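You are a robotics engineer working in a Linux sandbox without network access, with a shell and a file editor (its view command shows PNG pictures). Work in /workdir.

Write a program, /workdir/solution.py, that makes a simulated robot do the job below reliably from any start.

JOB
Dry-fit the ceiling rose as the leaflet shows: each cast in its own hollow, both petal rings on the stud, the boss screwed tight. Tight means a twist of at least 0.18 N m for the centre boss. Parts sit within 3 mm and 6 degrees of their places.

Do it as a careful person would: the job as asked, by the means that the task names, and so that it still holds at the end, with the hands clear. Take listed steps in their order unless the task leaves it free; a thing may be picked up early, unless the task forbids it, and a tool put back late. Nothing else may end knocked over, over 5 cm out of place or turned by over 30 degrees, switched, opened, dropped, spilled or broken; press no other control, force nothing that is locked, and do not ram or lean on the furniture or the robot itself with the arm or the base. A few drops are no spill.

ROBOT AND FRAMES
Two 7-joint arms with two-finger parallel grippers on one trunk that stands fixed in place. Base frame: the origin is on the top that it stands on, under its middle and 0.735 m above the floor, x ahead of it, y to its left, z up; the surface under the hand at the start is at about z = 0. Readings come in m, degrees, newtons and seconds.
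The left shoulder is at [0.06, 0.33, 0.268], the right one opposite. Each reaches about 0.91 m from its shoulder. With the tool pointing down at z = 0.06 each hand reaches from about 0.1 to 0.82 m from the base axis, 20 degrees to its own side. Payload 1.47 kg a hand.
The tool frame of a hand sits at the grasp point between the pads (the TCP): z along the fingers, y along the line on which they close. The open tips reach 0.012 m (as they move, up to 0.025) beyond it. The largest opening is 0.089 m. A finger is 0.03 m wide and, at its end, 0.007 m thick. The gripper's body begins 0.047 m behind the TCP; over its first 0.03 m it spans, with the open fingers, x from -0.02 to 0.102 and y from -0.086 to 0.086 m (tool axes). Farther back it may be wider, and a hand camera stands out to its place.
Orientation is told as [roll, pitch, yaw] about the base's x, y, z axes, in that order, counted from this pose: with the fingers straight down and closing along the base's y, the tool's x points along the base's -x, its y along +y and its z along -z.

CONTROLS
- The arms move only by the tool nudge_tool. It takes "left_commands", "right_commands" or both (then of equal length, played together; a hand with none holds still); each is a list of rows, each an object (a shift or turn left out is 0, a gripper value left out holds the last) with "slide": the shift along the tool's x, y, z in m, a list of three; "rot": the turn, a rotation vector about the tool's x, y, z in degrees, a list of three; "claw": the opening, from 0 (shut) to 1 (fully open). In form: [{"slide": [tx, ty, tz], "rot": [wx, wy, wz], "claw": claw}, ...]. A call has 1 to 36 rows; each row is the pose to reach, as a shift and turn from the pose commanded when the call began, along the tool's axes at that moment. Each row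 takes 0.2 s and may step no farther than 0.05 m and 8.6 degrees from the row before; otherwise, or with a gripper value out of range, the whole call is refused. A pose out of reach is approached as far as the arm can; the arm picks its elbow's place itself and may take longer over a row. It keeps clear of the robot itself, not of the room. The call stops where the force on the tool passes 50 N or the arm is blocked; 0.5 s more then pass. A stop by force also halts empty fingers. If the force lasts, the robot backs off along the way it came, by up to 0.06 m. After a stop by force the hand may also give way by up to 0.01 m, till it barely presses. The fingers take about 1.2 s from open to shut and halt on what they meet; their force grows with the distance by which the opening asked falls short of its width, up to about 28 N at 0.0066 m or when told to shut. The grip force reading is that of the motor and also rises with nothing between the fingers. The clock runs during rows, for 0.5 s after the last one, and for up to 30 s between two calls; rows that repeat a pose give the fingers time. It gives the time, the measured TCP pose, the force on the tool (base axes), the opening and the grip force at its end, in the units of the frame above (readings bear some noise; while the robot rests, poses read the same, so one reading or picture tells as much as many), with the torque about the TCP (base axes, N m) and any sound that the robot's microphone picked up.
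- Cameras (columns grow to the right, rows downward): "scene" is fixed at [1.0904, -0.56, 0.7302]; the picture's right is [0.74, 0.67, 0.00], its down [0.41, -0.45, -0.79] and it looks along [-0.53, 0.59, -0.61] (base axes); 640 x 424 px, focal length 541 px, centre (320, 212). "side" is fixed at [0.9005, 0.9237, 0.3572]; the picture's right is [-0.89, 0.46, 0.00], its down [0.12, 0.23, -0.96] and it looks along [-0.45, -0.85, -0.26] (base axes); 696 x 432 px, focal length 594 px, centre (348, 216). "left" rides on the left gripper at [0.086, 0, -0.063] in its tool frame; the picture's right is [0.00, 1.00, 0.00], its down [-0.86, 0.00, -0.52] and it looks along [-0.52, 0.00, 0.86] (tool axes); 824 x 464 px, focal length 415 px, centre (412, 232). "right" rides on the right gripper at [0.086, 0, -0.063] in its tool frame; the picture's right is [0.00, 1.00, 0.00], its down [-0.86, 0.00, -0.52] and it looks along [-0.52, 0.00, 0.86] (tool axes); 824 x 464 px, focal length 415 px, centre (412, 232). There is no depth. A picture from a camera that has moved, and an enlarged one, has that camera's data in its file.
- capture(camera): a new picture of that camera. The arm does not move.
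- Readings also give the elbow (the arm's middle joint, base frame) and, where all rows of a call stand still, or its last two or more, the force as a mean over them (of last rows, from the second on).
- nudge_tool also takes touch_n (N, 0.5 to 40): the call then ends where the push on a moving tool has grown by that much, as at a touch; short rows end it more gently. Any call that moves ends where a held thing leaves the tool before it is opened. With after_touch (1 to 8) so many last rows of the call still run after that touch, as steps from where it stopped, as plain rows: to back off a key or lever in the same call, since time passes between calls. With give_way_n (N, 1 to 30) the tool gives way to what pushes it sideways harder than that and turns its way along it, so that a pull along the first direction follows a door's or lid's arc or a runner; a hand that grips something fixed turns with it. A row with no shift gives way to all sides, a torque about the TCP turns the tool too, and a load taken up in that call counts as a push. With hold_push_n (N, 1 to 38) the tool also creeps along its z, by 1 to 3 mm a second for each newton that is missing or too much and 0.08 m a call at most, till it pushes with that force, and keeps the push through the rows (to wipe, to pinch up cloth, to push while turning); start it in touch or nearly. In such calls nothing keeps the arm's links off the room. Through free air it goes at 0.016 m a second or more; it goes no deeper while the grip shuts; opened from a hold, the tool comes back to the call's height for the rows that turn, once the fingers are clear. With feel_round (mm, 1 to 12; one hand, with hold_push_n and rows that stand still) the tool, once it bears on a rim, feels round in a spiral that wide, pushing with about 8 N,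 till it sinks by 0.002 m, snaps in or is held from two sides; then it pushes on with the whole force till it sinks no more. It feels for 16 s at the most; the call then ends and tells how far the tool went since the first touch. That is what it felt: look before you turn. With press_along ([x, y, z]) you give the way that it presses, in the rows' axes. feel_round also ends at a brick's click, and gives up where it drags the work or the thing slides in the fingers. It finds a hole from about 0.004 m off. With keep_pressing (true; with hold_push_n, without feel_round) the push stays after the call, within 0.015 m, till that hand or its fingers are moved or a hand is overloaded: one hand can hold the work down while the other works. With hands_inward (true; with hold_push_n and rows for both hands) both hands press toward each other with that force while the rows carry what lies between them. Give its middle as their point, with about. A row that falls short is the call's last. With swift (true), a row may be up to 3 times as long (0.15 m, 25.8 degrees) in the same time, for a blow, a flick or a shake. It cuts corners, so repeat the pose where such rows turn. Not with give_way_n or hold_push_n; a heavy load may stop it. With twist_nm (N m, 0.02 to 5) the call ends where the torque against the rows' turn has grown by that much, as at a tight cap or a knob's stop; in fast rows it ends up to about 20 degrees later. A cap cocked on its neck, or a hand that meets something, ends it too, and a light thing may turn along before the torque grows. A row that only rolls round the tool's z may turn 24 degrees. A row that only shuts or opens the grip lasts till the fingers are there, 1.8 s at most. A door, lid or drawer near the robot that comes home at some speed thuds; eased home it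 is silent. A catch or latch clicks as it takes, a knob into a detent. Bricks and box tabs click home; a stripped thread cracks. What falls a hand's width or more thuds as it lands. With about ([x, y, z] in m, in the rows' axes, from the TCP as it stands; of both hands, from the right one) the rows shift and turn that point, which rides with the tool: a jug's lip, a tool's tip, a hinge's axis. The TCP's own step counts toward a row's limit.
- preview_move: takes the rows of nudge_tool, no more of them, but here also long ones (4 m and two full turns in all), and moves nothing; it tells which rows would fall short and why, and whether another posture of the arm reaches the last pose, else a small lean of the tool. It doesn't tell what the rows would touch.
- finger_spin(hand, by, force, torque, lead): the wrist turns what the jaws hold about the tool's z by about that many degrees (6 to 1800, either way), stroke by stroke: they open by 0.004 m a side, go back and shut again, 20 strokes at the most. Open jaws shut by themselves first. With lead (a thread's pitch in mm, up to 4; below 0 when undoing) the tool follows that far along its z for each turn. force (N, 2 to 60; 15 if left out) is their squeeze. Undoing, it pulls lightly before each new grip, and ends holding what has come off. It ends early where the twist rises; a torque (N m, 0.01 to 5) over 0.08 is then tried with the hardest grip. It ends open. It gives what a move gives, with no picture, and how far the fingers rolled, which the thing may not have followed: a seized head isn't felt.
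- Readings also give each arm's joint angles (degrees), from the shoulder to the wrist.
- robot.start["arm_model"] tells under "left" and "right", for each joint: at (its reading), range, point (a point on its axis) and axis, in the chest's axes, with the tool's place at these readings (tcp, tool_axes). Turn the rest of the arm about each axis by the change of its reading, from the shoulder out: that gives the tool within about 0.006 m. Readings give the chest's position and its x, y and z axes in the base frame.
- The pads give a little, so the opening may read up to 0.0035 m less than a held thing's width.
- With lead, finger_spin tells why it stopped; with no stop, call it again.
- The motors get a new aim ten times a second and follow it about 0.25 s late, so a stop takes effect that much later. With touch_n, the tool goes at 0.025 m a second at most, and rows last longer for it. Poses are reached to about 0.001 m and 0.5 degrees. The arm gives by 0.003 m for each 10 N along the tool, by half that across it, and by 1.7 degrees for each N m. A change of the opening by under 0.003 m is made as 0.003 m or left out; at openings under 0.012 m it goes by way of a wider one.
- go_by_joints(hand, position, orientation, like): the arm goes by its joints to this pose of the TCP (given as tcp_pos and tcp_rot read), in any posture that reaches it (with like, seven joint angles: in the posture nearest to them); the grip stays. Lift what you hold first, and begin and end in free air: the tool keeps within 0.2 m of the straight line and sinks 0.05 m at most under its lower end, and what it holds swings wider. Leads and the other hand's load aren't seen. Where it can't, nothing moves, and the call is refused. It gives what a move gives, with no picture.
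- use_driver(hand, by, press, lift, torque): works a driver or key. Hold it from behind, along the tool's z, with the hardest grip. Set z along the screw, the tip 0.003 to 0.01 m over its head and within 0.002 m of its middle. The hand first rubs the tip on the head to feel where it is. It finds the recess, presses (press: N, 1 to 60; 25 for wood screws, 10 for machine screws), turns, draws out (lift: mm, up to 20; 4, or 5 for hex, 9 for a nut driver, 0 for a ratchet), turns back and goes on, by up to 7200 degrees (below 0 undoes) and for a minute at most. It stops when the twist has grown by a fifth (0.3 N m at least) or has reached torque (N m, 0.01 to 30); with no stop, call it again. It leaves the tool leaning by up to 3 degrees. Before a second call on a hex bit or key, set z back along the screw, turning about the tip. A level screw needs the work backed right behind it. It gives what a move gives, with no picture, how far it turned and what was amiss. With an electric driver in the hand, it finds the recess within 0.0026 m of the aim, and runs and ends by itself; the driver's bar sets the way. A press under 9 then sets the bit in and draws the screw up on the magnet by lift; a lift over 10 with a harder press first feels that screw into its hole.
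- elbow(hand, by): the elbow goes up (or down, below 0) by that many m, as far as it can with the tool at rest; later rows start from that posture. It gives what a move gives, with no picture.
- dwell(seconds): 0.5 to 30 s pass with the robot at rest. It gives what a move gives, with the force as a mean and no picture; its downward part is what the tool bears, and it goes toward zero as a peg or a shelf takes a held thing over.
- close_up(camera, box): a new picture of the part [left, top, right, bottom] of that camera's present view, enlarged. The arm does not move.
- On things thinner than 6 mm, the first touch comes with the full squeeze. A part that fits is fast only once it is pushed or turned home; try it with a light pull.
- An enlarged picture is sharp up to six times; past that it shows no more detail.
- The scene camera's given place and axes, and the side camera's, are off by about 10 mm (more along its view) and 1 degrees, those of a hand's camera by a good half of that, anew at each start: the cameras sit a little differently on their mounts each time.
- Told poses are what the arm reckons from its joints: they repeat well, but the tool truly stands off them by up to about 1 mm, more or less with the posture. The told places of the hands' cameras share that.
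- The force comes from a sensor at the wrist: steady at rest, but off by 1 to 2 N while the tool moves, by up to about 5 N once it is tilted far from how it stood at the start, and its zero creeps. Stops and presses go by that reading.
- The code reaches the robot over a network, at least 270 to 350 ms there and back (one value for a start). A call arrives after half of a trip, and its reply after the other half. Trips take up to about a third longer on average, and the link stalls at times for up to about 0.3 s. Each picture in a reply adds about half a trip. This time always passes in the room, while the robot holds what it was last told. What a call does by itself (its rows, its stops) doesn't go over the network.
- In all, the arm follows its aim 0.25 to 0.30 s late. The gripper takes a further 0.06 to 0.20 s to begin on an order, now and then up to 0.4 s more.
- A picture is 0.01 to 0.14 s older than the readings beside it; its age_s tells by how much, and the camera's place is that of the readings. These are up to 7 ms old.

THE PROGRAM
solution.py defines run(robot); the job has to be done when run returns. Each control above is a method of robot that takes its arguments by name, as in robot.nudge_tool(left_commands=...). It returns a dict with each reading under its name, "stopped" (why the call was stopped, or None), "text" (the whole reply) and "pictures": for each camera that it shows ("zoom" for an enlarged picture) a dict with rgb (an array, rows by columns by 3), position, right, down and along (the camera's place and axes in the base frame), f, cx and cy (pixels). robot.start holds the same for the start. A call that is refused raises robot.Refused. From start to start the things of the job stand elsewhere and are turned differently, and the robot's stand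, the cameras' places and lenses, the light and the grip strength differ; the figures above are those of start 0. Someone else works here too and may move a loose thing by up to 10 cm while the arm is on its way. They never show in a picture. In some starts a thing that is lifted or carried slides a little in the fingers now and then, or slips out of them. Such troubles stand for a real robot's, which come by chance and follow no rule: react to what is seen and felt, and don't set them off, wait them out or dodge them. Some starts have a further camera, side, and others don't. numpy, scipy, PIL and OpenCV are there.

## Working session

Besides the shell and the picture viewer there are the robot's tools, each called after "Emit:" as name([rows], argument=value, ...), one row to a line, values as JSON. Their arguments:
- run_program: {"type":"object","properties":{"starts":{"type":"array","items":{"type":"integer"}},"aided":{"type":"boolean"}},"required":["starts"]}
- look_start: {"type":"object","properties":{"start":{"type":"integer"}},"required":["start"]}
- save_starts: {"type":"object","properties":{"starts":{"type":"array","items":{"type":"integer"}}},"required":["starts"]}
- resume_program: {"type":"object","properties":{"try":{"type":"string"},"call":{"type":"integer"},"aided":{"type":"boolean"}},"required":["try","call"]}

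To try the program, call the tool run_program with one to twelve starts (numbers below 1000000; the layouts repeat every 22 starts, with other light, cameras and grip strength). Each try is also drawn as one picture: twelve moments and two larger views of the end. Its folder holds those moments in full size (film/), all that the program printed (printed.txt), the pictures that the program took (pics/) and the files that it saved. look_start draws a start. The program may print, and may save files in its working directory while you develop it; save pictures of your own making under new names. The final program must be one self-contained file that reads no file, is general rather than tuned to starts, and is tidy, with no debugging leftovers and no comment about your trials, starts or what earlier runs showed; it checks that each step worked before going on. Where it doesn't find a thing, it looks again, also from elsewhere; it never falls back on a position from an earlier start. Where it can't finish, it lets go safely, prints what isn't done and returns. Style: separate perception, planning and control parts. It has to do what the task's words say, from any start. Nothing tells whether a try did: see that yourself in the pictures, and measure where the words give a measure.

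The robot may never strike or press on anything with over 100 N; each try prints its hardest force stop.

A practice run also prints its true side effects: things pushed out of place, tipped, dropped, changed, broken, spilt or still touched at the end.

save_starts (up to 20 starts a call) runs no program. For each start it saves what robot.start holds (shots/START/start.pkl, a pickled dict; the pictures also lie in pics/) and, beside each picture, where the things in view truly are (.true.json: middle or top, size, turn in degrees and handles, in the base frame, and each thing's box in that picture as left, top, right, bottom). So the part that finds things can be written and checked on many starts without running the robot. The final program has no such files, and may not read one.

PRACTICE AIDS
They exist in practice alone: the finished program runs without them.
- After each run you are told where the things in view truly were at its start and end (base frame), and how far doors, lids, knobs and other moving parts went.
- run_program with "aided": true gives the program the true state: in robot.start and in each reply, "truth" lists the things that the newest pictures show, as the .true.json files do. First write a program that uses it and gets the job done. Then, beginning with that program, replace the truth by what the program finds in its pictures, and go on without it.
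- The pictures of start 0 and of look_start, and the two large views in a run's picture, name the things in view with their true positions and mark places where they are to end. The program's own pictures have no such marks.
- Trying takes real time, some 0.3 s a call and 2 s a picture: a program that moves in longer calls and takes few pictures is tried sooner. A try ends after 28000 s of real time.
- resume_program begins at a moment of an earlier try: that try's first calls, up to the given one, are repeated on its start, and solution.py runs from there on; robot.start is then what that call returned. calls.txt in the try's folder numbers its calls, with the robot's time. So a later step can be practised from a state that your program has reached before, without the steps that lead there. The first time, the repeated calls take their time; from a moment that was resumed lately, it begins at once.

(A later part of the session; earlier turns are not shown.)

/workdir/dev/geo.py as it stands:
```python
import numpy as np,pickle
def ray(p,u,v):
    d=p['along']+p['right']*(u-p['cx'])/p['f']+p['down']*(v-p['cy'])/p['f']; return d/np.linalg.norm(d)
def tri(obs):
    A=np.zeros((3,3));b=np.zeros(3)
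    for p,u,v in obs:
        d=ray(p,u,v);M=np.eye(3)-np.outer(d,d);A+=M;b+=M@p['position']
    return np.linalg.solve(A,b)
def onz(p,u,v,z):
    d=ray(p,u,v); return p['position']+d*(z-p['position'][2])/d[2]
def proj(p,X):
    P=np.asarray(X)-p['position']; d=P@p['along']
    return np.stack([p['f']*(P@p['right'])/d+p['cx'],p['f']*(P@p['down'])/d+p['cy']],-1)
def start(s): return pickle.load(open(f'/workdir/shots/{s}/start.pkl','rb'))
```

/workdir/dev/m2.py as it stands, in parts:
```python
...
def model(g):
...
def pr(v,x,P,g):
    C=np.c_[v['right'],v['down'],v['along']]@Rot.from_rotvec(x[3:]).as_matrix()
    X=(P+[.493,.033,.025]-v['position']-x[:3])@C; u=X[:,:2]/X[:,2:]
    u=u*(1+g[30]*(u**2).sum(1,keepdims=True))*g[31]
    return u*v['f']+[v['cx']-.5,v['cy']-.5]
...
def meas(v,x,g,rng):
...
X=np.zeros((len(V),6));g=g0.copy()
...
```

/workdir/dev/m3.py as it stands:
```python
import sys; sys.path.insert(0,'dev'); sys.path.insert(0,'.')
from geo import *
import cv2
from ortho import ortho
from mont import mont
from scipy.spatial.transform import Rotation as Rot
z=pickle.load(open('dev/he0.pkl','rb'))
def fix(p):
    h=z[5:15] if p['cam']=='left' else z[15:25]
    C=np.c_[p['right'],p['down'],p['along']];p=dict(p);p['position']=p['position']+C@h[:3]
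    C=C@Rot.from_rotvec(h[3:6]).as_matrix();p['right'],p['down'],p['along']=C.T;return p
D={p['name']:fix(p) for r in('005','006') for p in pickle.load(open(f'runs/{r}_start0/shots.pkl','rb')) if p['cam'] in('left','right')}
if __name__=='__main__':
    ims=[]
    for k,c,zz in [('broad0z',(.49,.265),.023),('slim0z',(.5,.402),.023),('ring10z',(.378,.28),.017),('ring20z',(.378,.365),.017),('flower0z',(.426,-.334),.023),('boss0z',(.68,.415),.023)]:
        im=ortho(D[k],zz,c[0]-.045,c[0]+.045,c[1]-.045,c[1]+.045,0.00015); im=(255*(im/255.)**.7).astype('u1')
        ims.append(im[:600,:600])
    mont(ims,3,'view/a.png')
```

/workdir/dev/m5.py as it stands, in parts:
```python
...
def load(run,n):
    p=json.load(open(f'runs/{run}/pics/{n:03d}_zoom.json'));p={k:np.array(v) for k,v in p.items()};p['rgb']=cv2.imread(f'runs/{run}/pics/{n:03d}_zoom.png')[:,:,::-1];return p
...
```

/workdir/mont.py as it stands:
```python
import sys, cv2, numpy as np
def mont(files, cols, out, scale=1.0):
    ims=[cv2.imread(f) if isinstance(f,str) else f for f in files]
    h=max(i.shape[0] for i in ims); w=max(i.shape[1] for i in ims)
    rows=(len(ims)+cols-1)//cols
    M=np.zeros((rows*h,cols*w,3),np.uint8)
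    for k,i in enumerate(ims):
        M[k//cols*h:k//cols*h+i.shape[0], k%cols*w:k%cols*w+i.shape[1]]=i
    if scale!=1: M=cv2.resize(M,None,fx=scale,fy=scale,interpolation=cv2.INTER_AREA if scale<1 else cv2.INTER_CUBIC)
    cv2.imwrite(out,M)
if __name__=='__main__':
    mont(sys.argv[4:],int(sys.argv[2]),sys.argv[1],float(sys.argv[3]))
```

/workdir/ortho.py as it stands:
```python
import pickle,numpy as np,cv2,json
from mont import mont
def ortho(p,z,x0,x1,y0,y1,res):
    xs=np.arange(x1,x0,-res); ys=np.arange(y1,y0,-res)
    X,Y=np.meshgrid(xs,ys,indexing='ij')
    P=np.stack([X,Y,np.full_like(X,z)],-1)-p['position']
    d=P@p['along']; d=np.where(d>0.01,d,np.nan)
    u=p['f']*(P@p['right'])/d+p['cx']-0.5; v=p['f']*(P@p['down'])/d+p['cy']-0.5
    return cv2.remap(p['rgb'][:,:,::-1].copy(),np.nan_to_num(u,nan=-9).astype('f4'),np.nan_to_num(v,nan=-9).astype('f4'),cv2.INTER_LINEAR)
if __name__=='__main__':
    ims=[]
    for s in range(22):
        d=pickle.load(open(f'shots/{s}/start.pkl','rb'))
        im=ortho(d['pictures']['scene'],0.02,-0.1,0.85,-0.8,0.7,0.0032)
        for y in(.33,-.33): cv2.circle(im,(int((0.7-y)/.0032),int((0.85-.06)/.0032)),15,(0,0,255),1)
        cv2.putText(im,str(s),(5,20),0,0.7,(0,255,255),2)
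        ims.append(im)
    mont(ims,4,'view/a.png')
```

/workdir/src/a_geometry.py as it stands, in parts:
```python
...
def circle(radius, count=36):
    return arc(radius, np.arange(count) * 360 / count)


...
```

View /workdir/view/a.png

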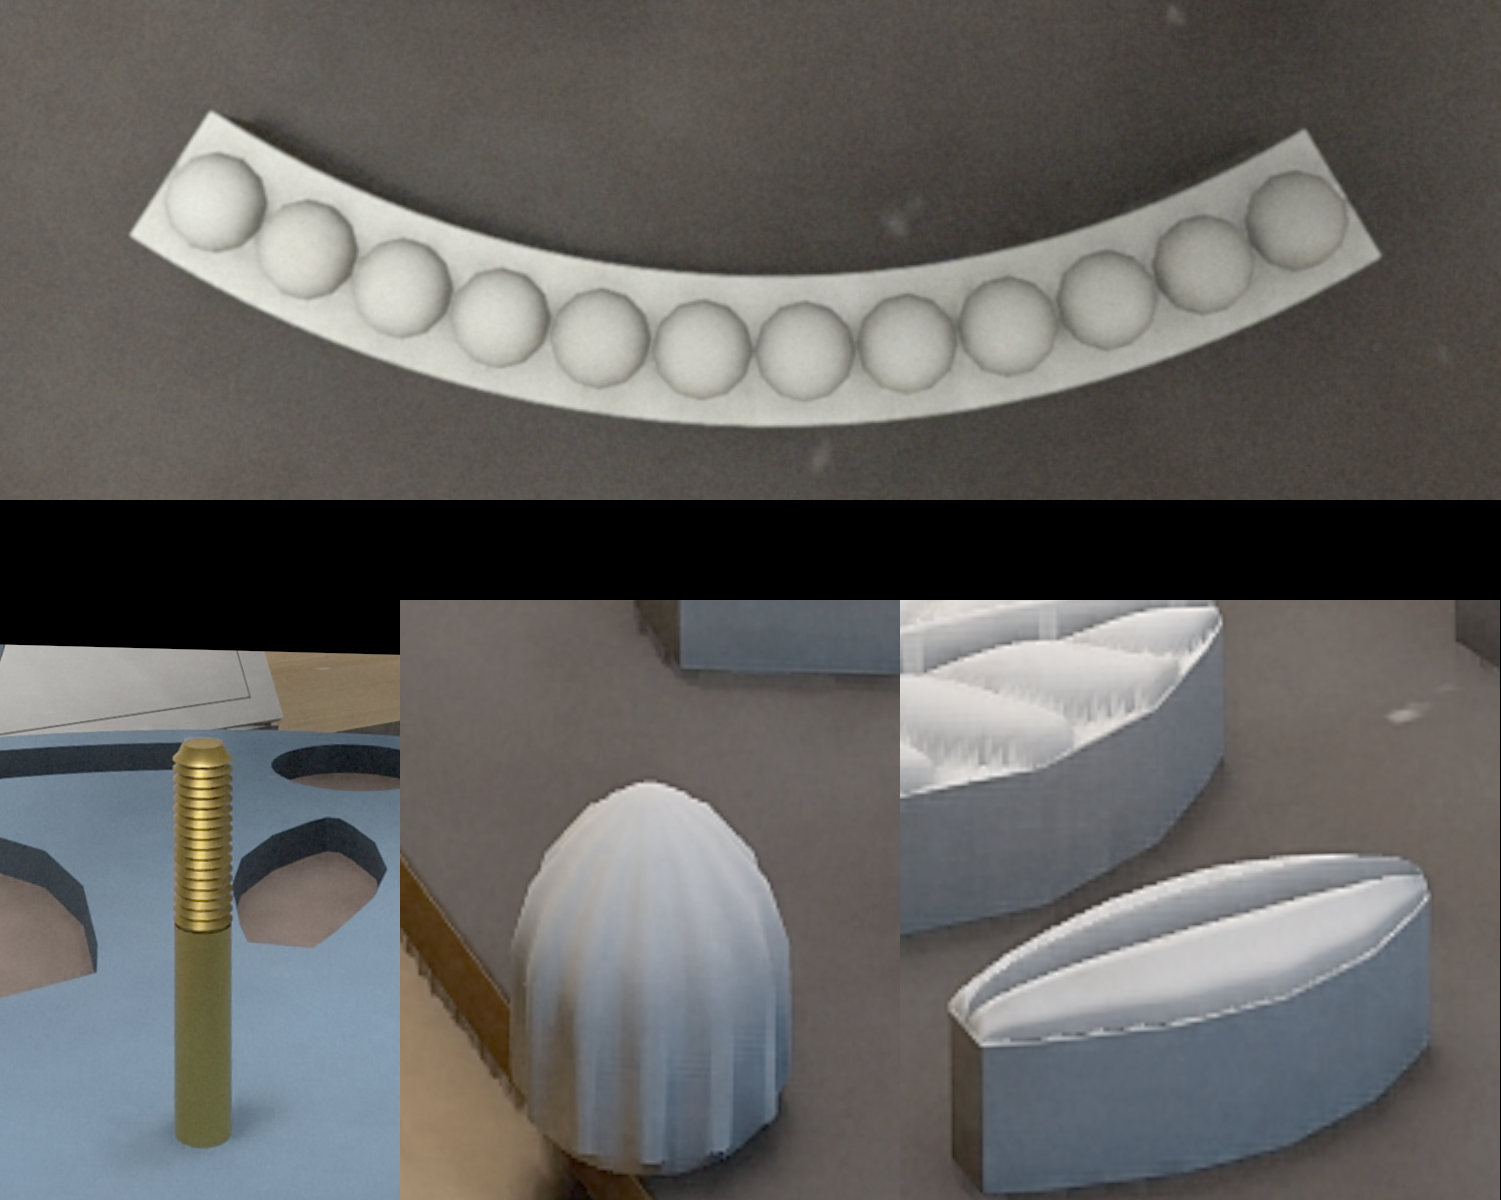

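```bash
cd /workdir && sed -n '1,/^# hand-eye/p' dev/m2.py | sed 's/^    print(np.median.*$/    pass/' > dev/m6.py && cat >> dev/m6.py <<'E'
M=[meas(v,X[j],g,2) for j,v in enumerate(V)]
P=model(g)[0]
for cam in('left','right'):
  I=[j for j,v in enumerate(V) if v['cam']==cam]
  for free in ([0,0,0,0],[1,0,0,0],[1,1,0,0],[1,1,1,1]):
    def f(z):
        gg=g.copy();k=z[:4]*free;gg[30]=k[1];gg[31]=1+k[0]
        return np.concatenate([((pr(V[j],z[4+6*i:10+6*i],P,gg)+k[2:]-M[j][0])*M[j][1]).sum(1)[M[j][2]] for i,j in enumerate(I)]+[z[:4]*1e-3])
    r=least_squares(f,np.r_[0,0,0,0,X[I].ravel()],loss='soft_l1',f_scale=.3,x_scale='jac');print(cam,free,'%.4f'%np.median(abs(r.fun)),'%.1f'%r.cost,(r.x[:4]*free).round(4).tolist())
# hollow depth + stud from studz: PnP then floor edge
v=[p for p in S if p['name']=='studz'][0];w=[p for p in S if p['name']=='stud'][0]
z=pickle.load(open('dev/he0.pkl','rb'))
im=w['rgb'].astype('f4'); w['F']=cv2.GaussianBlur(im[...,2]-0.3*im[...,0],(0,0),0.8);x=np.r_[0,0,0,0,0,0.]
C=np.c_[w['right'],w['down'],w['along']];x[:3]=C@z[5:8]+np.array([.493,.033,.025])-z[:3];x[3:]=z[8:11]
for rng in (7,5,3,2):
    m,n,ok=meas(w,x,g,rng);x=least_squares(lambda x:((pr(w,x,P,g)-m)*n).sum(1)[ok],x,loss='cauchy',f_scale=rng/5).x
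im=v['rgb'][:,:,::-1].copy()
for d,col in((0,(0,255,0)),(.005,(0,0,255)),(.006,(255,255,0)),(.007,(0,255,255))):
    for u in pr(v,x,P-[0,0,d/.9924],g): cv2.circle(im,(int(round(u[0])),int(round(u[1]))),1,col,-1)
for h in (0,.038,.039,.040):
    a=np.arange(0,6.28,.5)
    for u in pr(v,x,np.c_[.002*np.cos(a),.002*np.sin(a),0*a+h/.9924],g): cv2.circle(im,(int(round(u[0])),int(round(u[1]))),1,(0,0,255) if h!=.039 else (255,0,0),-1)
cv2.imwrite('view/a.png',cv2.resize(im,None,fx=1.6,fy=1.6))
E
python3 dev/m6.py
```

```text
left [0, 0, 0, 0] 0.1156 96.2 [0.0, 0.0, 0.0, 0.0]
left [1, 0, 0, 0] 0.1157 96.2 [-0.0001, -0.0, -0.0, 0.0]
left [1, 1, 0, 0] 0.1149 95.7 [-0.0001, -0.0012, -0.0, 0.0]
left [1, 1, 1, 1] 0.1152 95.6 [-0.0008, -0.0013, -0.11, -0.1548]
right [0, 0, 0, 0] 0.1435 84.3 [0.0, 0.0, 0.0, 0.0]
right [1, 0, 0, 0] 0.1427 84.3 [0.0005, 0.0, -0.0, -0.0]
right [1, 1, 0, 0] 0.1429 84.2 [0.0006, 0.0011, -0.0, 0.0]
right [1, 1, 1, 1] 0.1432 84.1 [0.0051, 0.0011, 0.0098, 0.9051]
```

View /workdir/view/a.png

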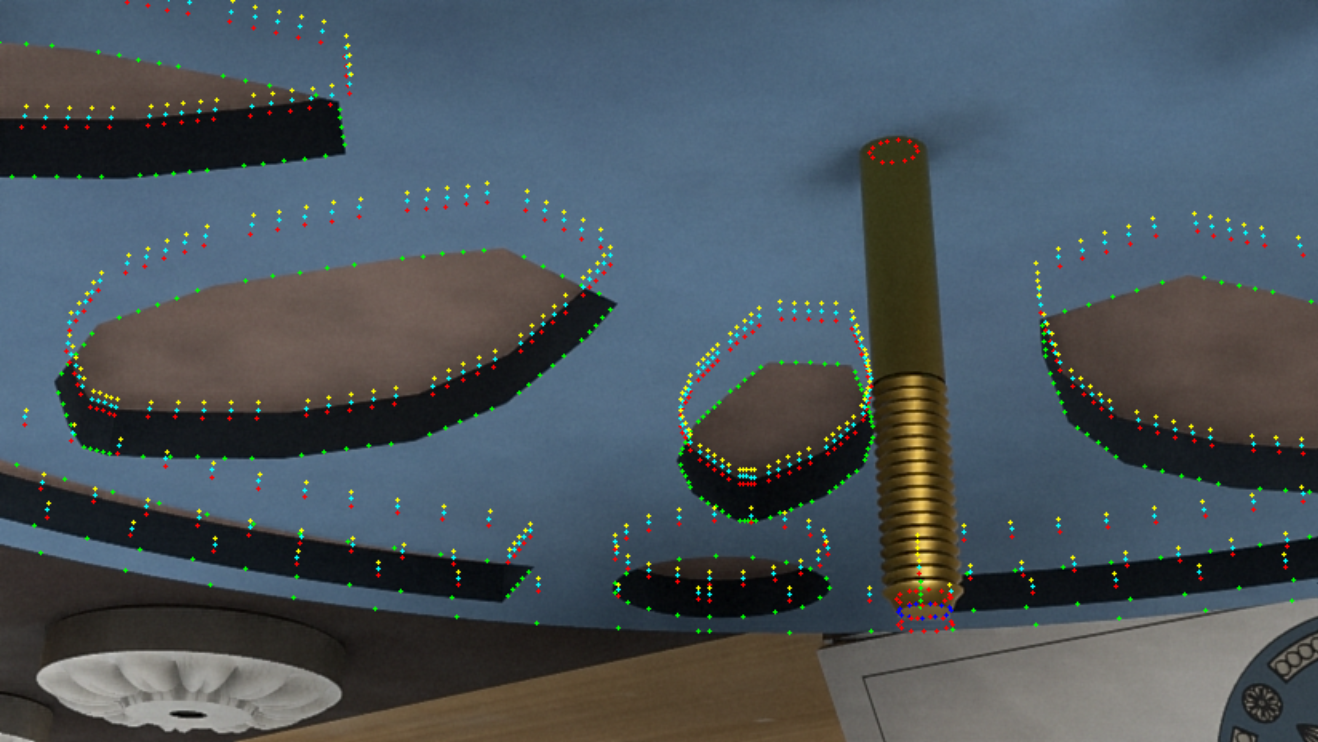

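```bash
cd /workdir && cat > dev/m7.py <<'E'
import sys; sys.path.insert(0,'dev'); sys.path.insert(0,'.')
from m3 import *
import json
from scipy.optimize import least_squares
np.set_printoptions(precision=4,suppress=True,linewidth=160)
d=start(0)
ims=[]
for c in ('left','right'):
    p=fix(dict(d['pictures'][c],cam=c)); ims.append(ortho(p,.0095,.25,.75,-.55,.55,.001))
im=np.where(ims[0].sum(2,keepdims=True)>0,ims[0],ims[1]); im[:,330:]=ims[1][:,330:]
p=d['pictures']['scene']; im2=ortho(p,.0095,.25,.75,-.55,.55,.001)
cv2.imwrite('view/a.png',np.r_[im,im2])
E
python3 dev/m7.py; python3 - <<'E'
import cv2,sys
sys.path.insert(0,'/workdir')
from mont import mont
g=lambda f,b,s:cv2.resize((255*(cv2.imread(f)[b[1]:b[3],b[0]:b[2]]/255.)**.6).astype('u1'),None,fx=s,fy=s,interpolation=cv2.INTER_CUBIC)
mont([g('/workdir/shots/11/pics/000_side.png',(300,0,696,300),2),g('/workdir/shots/20/pics/000_side.png',(300,0,696,300),2),g('/workdir/shots/1/pics/000_scene.png',(0,0,340,250),2.3),g('/workdir/shots/6/pics/000_side.png',(300,0,696,300),2)],2,'/workdir/view/b.png')
E
```

```text
(no output)
```

View /workdir/view/a.png

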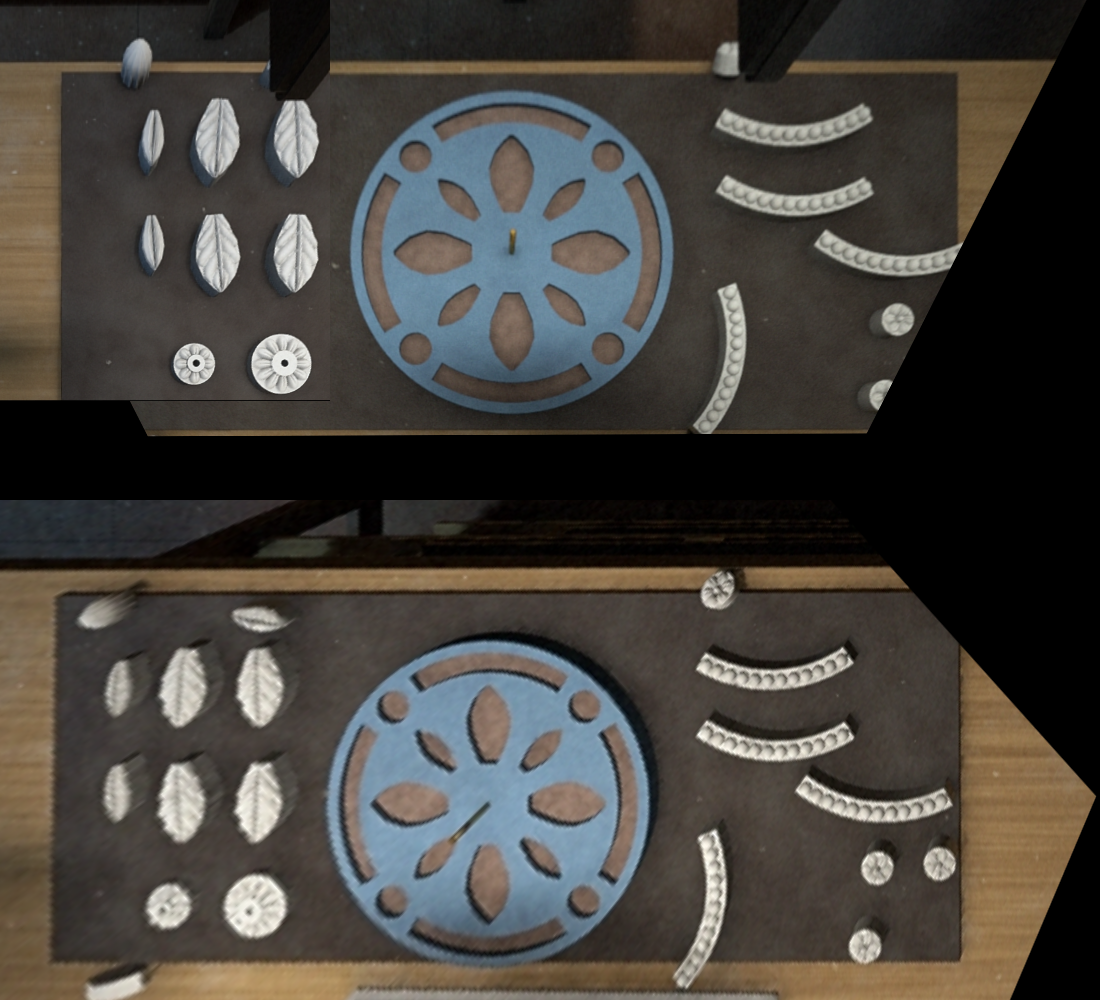

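View /workdir/view/b.png

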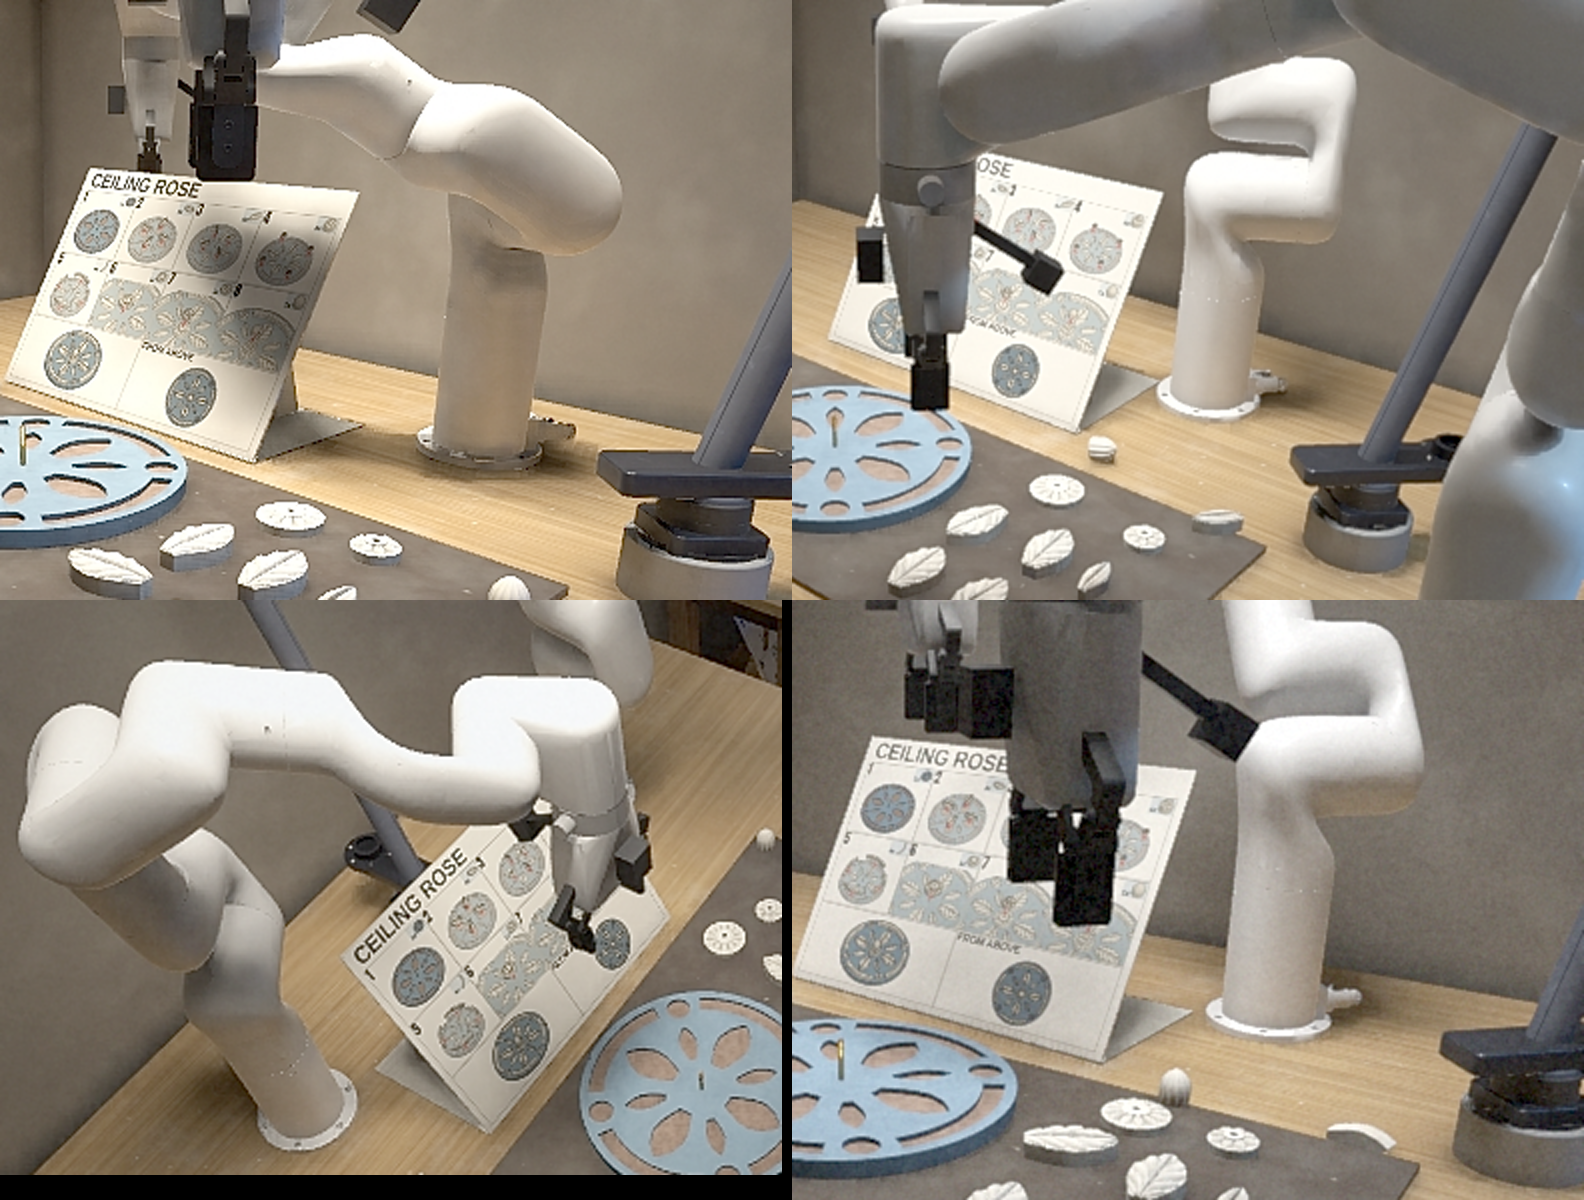

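```bash
cd /workdir && ls -la . src dev runs && cat src/a_geometry.py && cat dev/core0.py
```

```text
.:
total 56
drwxr-xr-x  9 agent agent 4096 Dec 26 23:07 .
drwxr-xr-x 22 root  root  4096 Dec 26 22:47 ..
drwxr-xr-x  2 agent agent 4096 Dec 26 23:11 dev
-rw-r--r--  1 agent agent  549 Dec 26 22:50 lst.py
-rw-r--r--  1 agent agent  619 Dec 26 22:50 mont.py
-rw-r--r--  1 agent agent  909 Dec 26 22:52 ortho.py
drwxr-xr-x  2 agent agent 4096 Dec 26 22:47 pics
drwxr-xr-x  6 agent agent 4096 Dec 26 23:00 runs
drwxr-xr-x 26 agent agent 4096 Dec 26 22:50 shots
-rw-r--r--  1 agent agent 6331 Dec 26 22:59 solution.py
drwxr-xr-x  2 agent agent 4096 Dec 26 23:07 src
drwxr-xr-x  3 agent agent 4096 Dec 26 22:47 start0
drwxr-xr-x  2 agent agent 4096 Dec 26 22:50 view

dev:
total 72
drwxr-xr-x 2 agent agent 4096 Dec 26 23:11 .
drwxr-xr-x 9 agent agent 4096 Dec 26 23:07 ..
-rw-r--r-- 1 agent agent 2061 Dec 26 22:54 base.py
-rw-r--r-- 1 agent agent 1150 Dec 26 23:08 core0.py
-rw-r--r-- 1 agent agent  637 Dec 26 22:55 geo.py
-rw-r--r-- 1 agent agent  348 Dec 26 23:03 he0.pkl
-rw-r--r-- 1 agent agent  252 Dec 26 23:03 he_left.pkl
-rw-r--r-- 1 agent agent  252 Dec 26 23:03 he_right.pkl
-rw-r--r-- 1 agent agent 2703 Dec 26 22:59 kin0.py
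-rw-r--r-- 1 agent agent  354 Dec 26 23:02 m1.py
-rw-r--r-- 1 agent agent 5088 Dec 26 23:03 m2.py
-rw-r--r-- 1 agent agent 1004 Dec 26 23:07 m3.py
-rw-r--r-- 1 agent agent 3266 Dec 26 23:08 m4.py
-rw-r--r-- 1 agent agent 1481 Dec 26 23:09 m5.py
-rw-r--r-- 1 agent agent 4882 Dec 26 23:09 m6.py
-rw-r--r-- 1 agent agent  518 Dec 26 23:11 m7.py

runs:
total 24
drwxr-xr-x 6 agent agent 4096 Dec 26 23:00 .
drwxr-xr-x 9 agent agent 4096 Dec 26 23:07 ..
drwxr-xr-x 4 agent agent 4096 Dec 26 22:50 003_start0
drwxr-xr-x 4 agent agent 4096 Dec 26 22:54 004_start0
drwxr-xr-x 4 agent agent 4096 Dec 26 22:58 005_start0
drwxr-xr-x 4 agent agent 4096 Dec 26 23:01 006_start0

src:
total 12
drwxr-xr-x 2 agent agent 4096 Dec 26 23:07 .
drwxr-xr-x 9 agent agent 4096 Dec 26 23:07 ..
-rw-r--r-- 1 agent agent 3660 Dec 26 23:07 a_geometry.py
"""Dry-fit a ceiling rose in the leaflet's order: broad leaves, slim leaves, flowers and beaded
borders into their hollows, the large and the small petal ring onto the stud, and the boss tight.

The file has five parts: geometry and the things' shapes, perception, planning, control, the job.
Lengths are in metres and angles in degrees; a pose is a 4 x 4 matrix in the base frame.
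"""
import itertools
from dataclasses import dataclass, field

import cv2
import numpy as np
from scipy.interpolate import LinearNDInterpolator
from scipy.optimize import least_squares
from scipy.spatial import ConvexHull, cKDTree
from scipy.spatial.transform import Rotation

# ======================================================================================
# Geometry
# ======================================================================================

MM = 0.001
EX, EY, EZ = np.eye(3)
HANDS = ("left", "right")


def unit(v):
    return v / np.maximum(np.linalg.norm(v, axis=-1, keepdims=True), 1e-12)


def turn(axis, degrees):
    """Rotation matrices about one axis, for one angle or an array of them."""
    x, y, z = axis
    cross = np.array([[0, -z, y], [z, 0, -x], [-y, x, 0]])
    angle = np.radians(np.asarray(degrees, float))[..., None, None]
    return np.eye(3) + np.sin(angle) * cross + (1 - np.cos(angle)) * (cross @ cross)


def make_pose(position=(0, 0, 0), rotation=np.eye(3)):
    position, rotation = np.asarray(position, float), np.asarray(rotation, float)
    pose = np.zeros(np.broadcast_shapes(position.shape[:-1], rotation.shape[:-2]) + (4, 4))
    pose[..., :3, :3], pose[..., :3, 3], pose[..., 3, 3] = rotation, position, 1
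    return pose


def flat_pose(x, y, z, yaw):
    return make_pose(np.stack(np.broadcast_arrays(x, y, z), -1), turn(EZ, yaw))


def inverse(pose):
    back = np.swapaxes(pose[..., :3, :3], -1, -2)
    return make_pose(-(back @ pose[..., :3, 3:])[..., 0], back)


def apply(pose, points):
    """Points (n x 3) carried by a pose, or by each of a stack of poses."""
    return points @ np.swapaxes(pose[..., :3, :3], -1, -2) + pose[..., None, :3, 3]


def shifted(pose, shift):
    moved = np.array(pose)
    moved[..., :3, 3] += shift
    return moved


def twisted(pose, twist, pivot):
    """The pose after a small motion: a shift, and a turn (radians) about the pivot."""
    rotation = Rotation.from_rotvec(twist[3:]).as_matrix()
    return make_pose(pivot + twist[:3] - rotation @ pivot, rotation) @ pose


def rotation_vector(rotation):
    return Rotation.from_matrix(rotation).as_rotvec()


def angle_between(a, b):
    return np.degrees(np.arccos(np.clip(np.sum(unit(a) * unit(b), -1), -1, 1)))


def tilt_of(pose):
    return angle_between(pose[..., :3, 2], EZ)


def yaw_of(pose):
    return np.degrees(np.arctan2(pose[..., 1, 0], pose[..., 0, 0]))


def swing(start, end):
    """The shortest rotation that takes one direction to another."""
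    return turn(unit(np.cross(start, end) + 1e-12 * EX), angle_between(start, end))


def arc(radius, degrees):
    angle = np.radians(degrees)
    return radius * np.stack([np.cos(angle), np.sin(angle)], -1)


def circle(radius, count=36):
    return arc(radius, np.arange(count) * 360 / count)


def at_height(outline, z):
    return np.c_[outline, np.broadcast_to(z, len(outline))]


def box_corners(low, high):
    return np.array(list(itertools.product(*zip(low, high))), float)


def box_distance(points, low, high):
    """Signed distance of points from a box along the axes."""
    outside = np.maximum(np.asarray(low) - points, points - np.asarray(high))
    return np.linalg.norm(np.maximum(outside, 0), axis=-1) + np.minimum(outside.max(-1), 0)

exec(open('/workdir/src/a_geometry.py').read())
class Loft:
    def __init__(self, levels, spacing=1.6*MM):
        rings=np.array([at_height(o,z) for o,z,_ in levels]); weight=[w for *_,w in levels]
        ahead=np.roll(rings,-1,1)
        walls=unit(np.cross(ahead[1:]-rings[:-1],rings[1:]-ahead[:-1]))
        cap=np.broadcast_to(EZ,walls[:1].shape)
        faces=np.concatenate([-cap,walls,cap])
        rows=[]
        def add(a,b,n1,n2,w):
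            for A,B,N1,N2 in zip(a,b,n1,n2):
                n=max(1,int(round(np.linalg.norm(B-A)/spacing)))
                for t in (np.arange(n)+.5)/n: rows.append(np.r_[A+(B-A)*t,unit(B-A),N1,N2,w])
        for k in range(len(rings)):
            add(rings[k],ahead[k],faces[k],faces[k+1],weight[k])
            if k: add(rings[k-1],rings[k],np.roll(faces[k],1,0),faces[k],min(weight[k],weight[k-1]))
        r=np.array(rows); self.P,self.T,self.N1,self.N2,self.w=r[:,:3],r[:,3:6],r[:,6:9],r[:,9:12],r[:,12]
        self.sharp=angle_between(self.N1,self.N2)>50
    def vis(self,eye):
        v=unit(eye-self.P); a=(v*self.N1).sum(1)>0; b=(v*self.N2).sum(1)>0
        return (a!=b)|(a&b&self.sharp)
```

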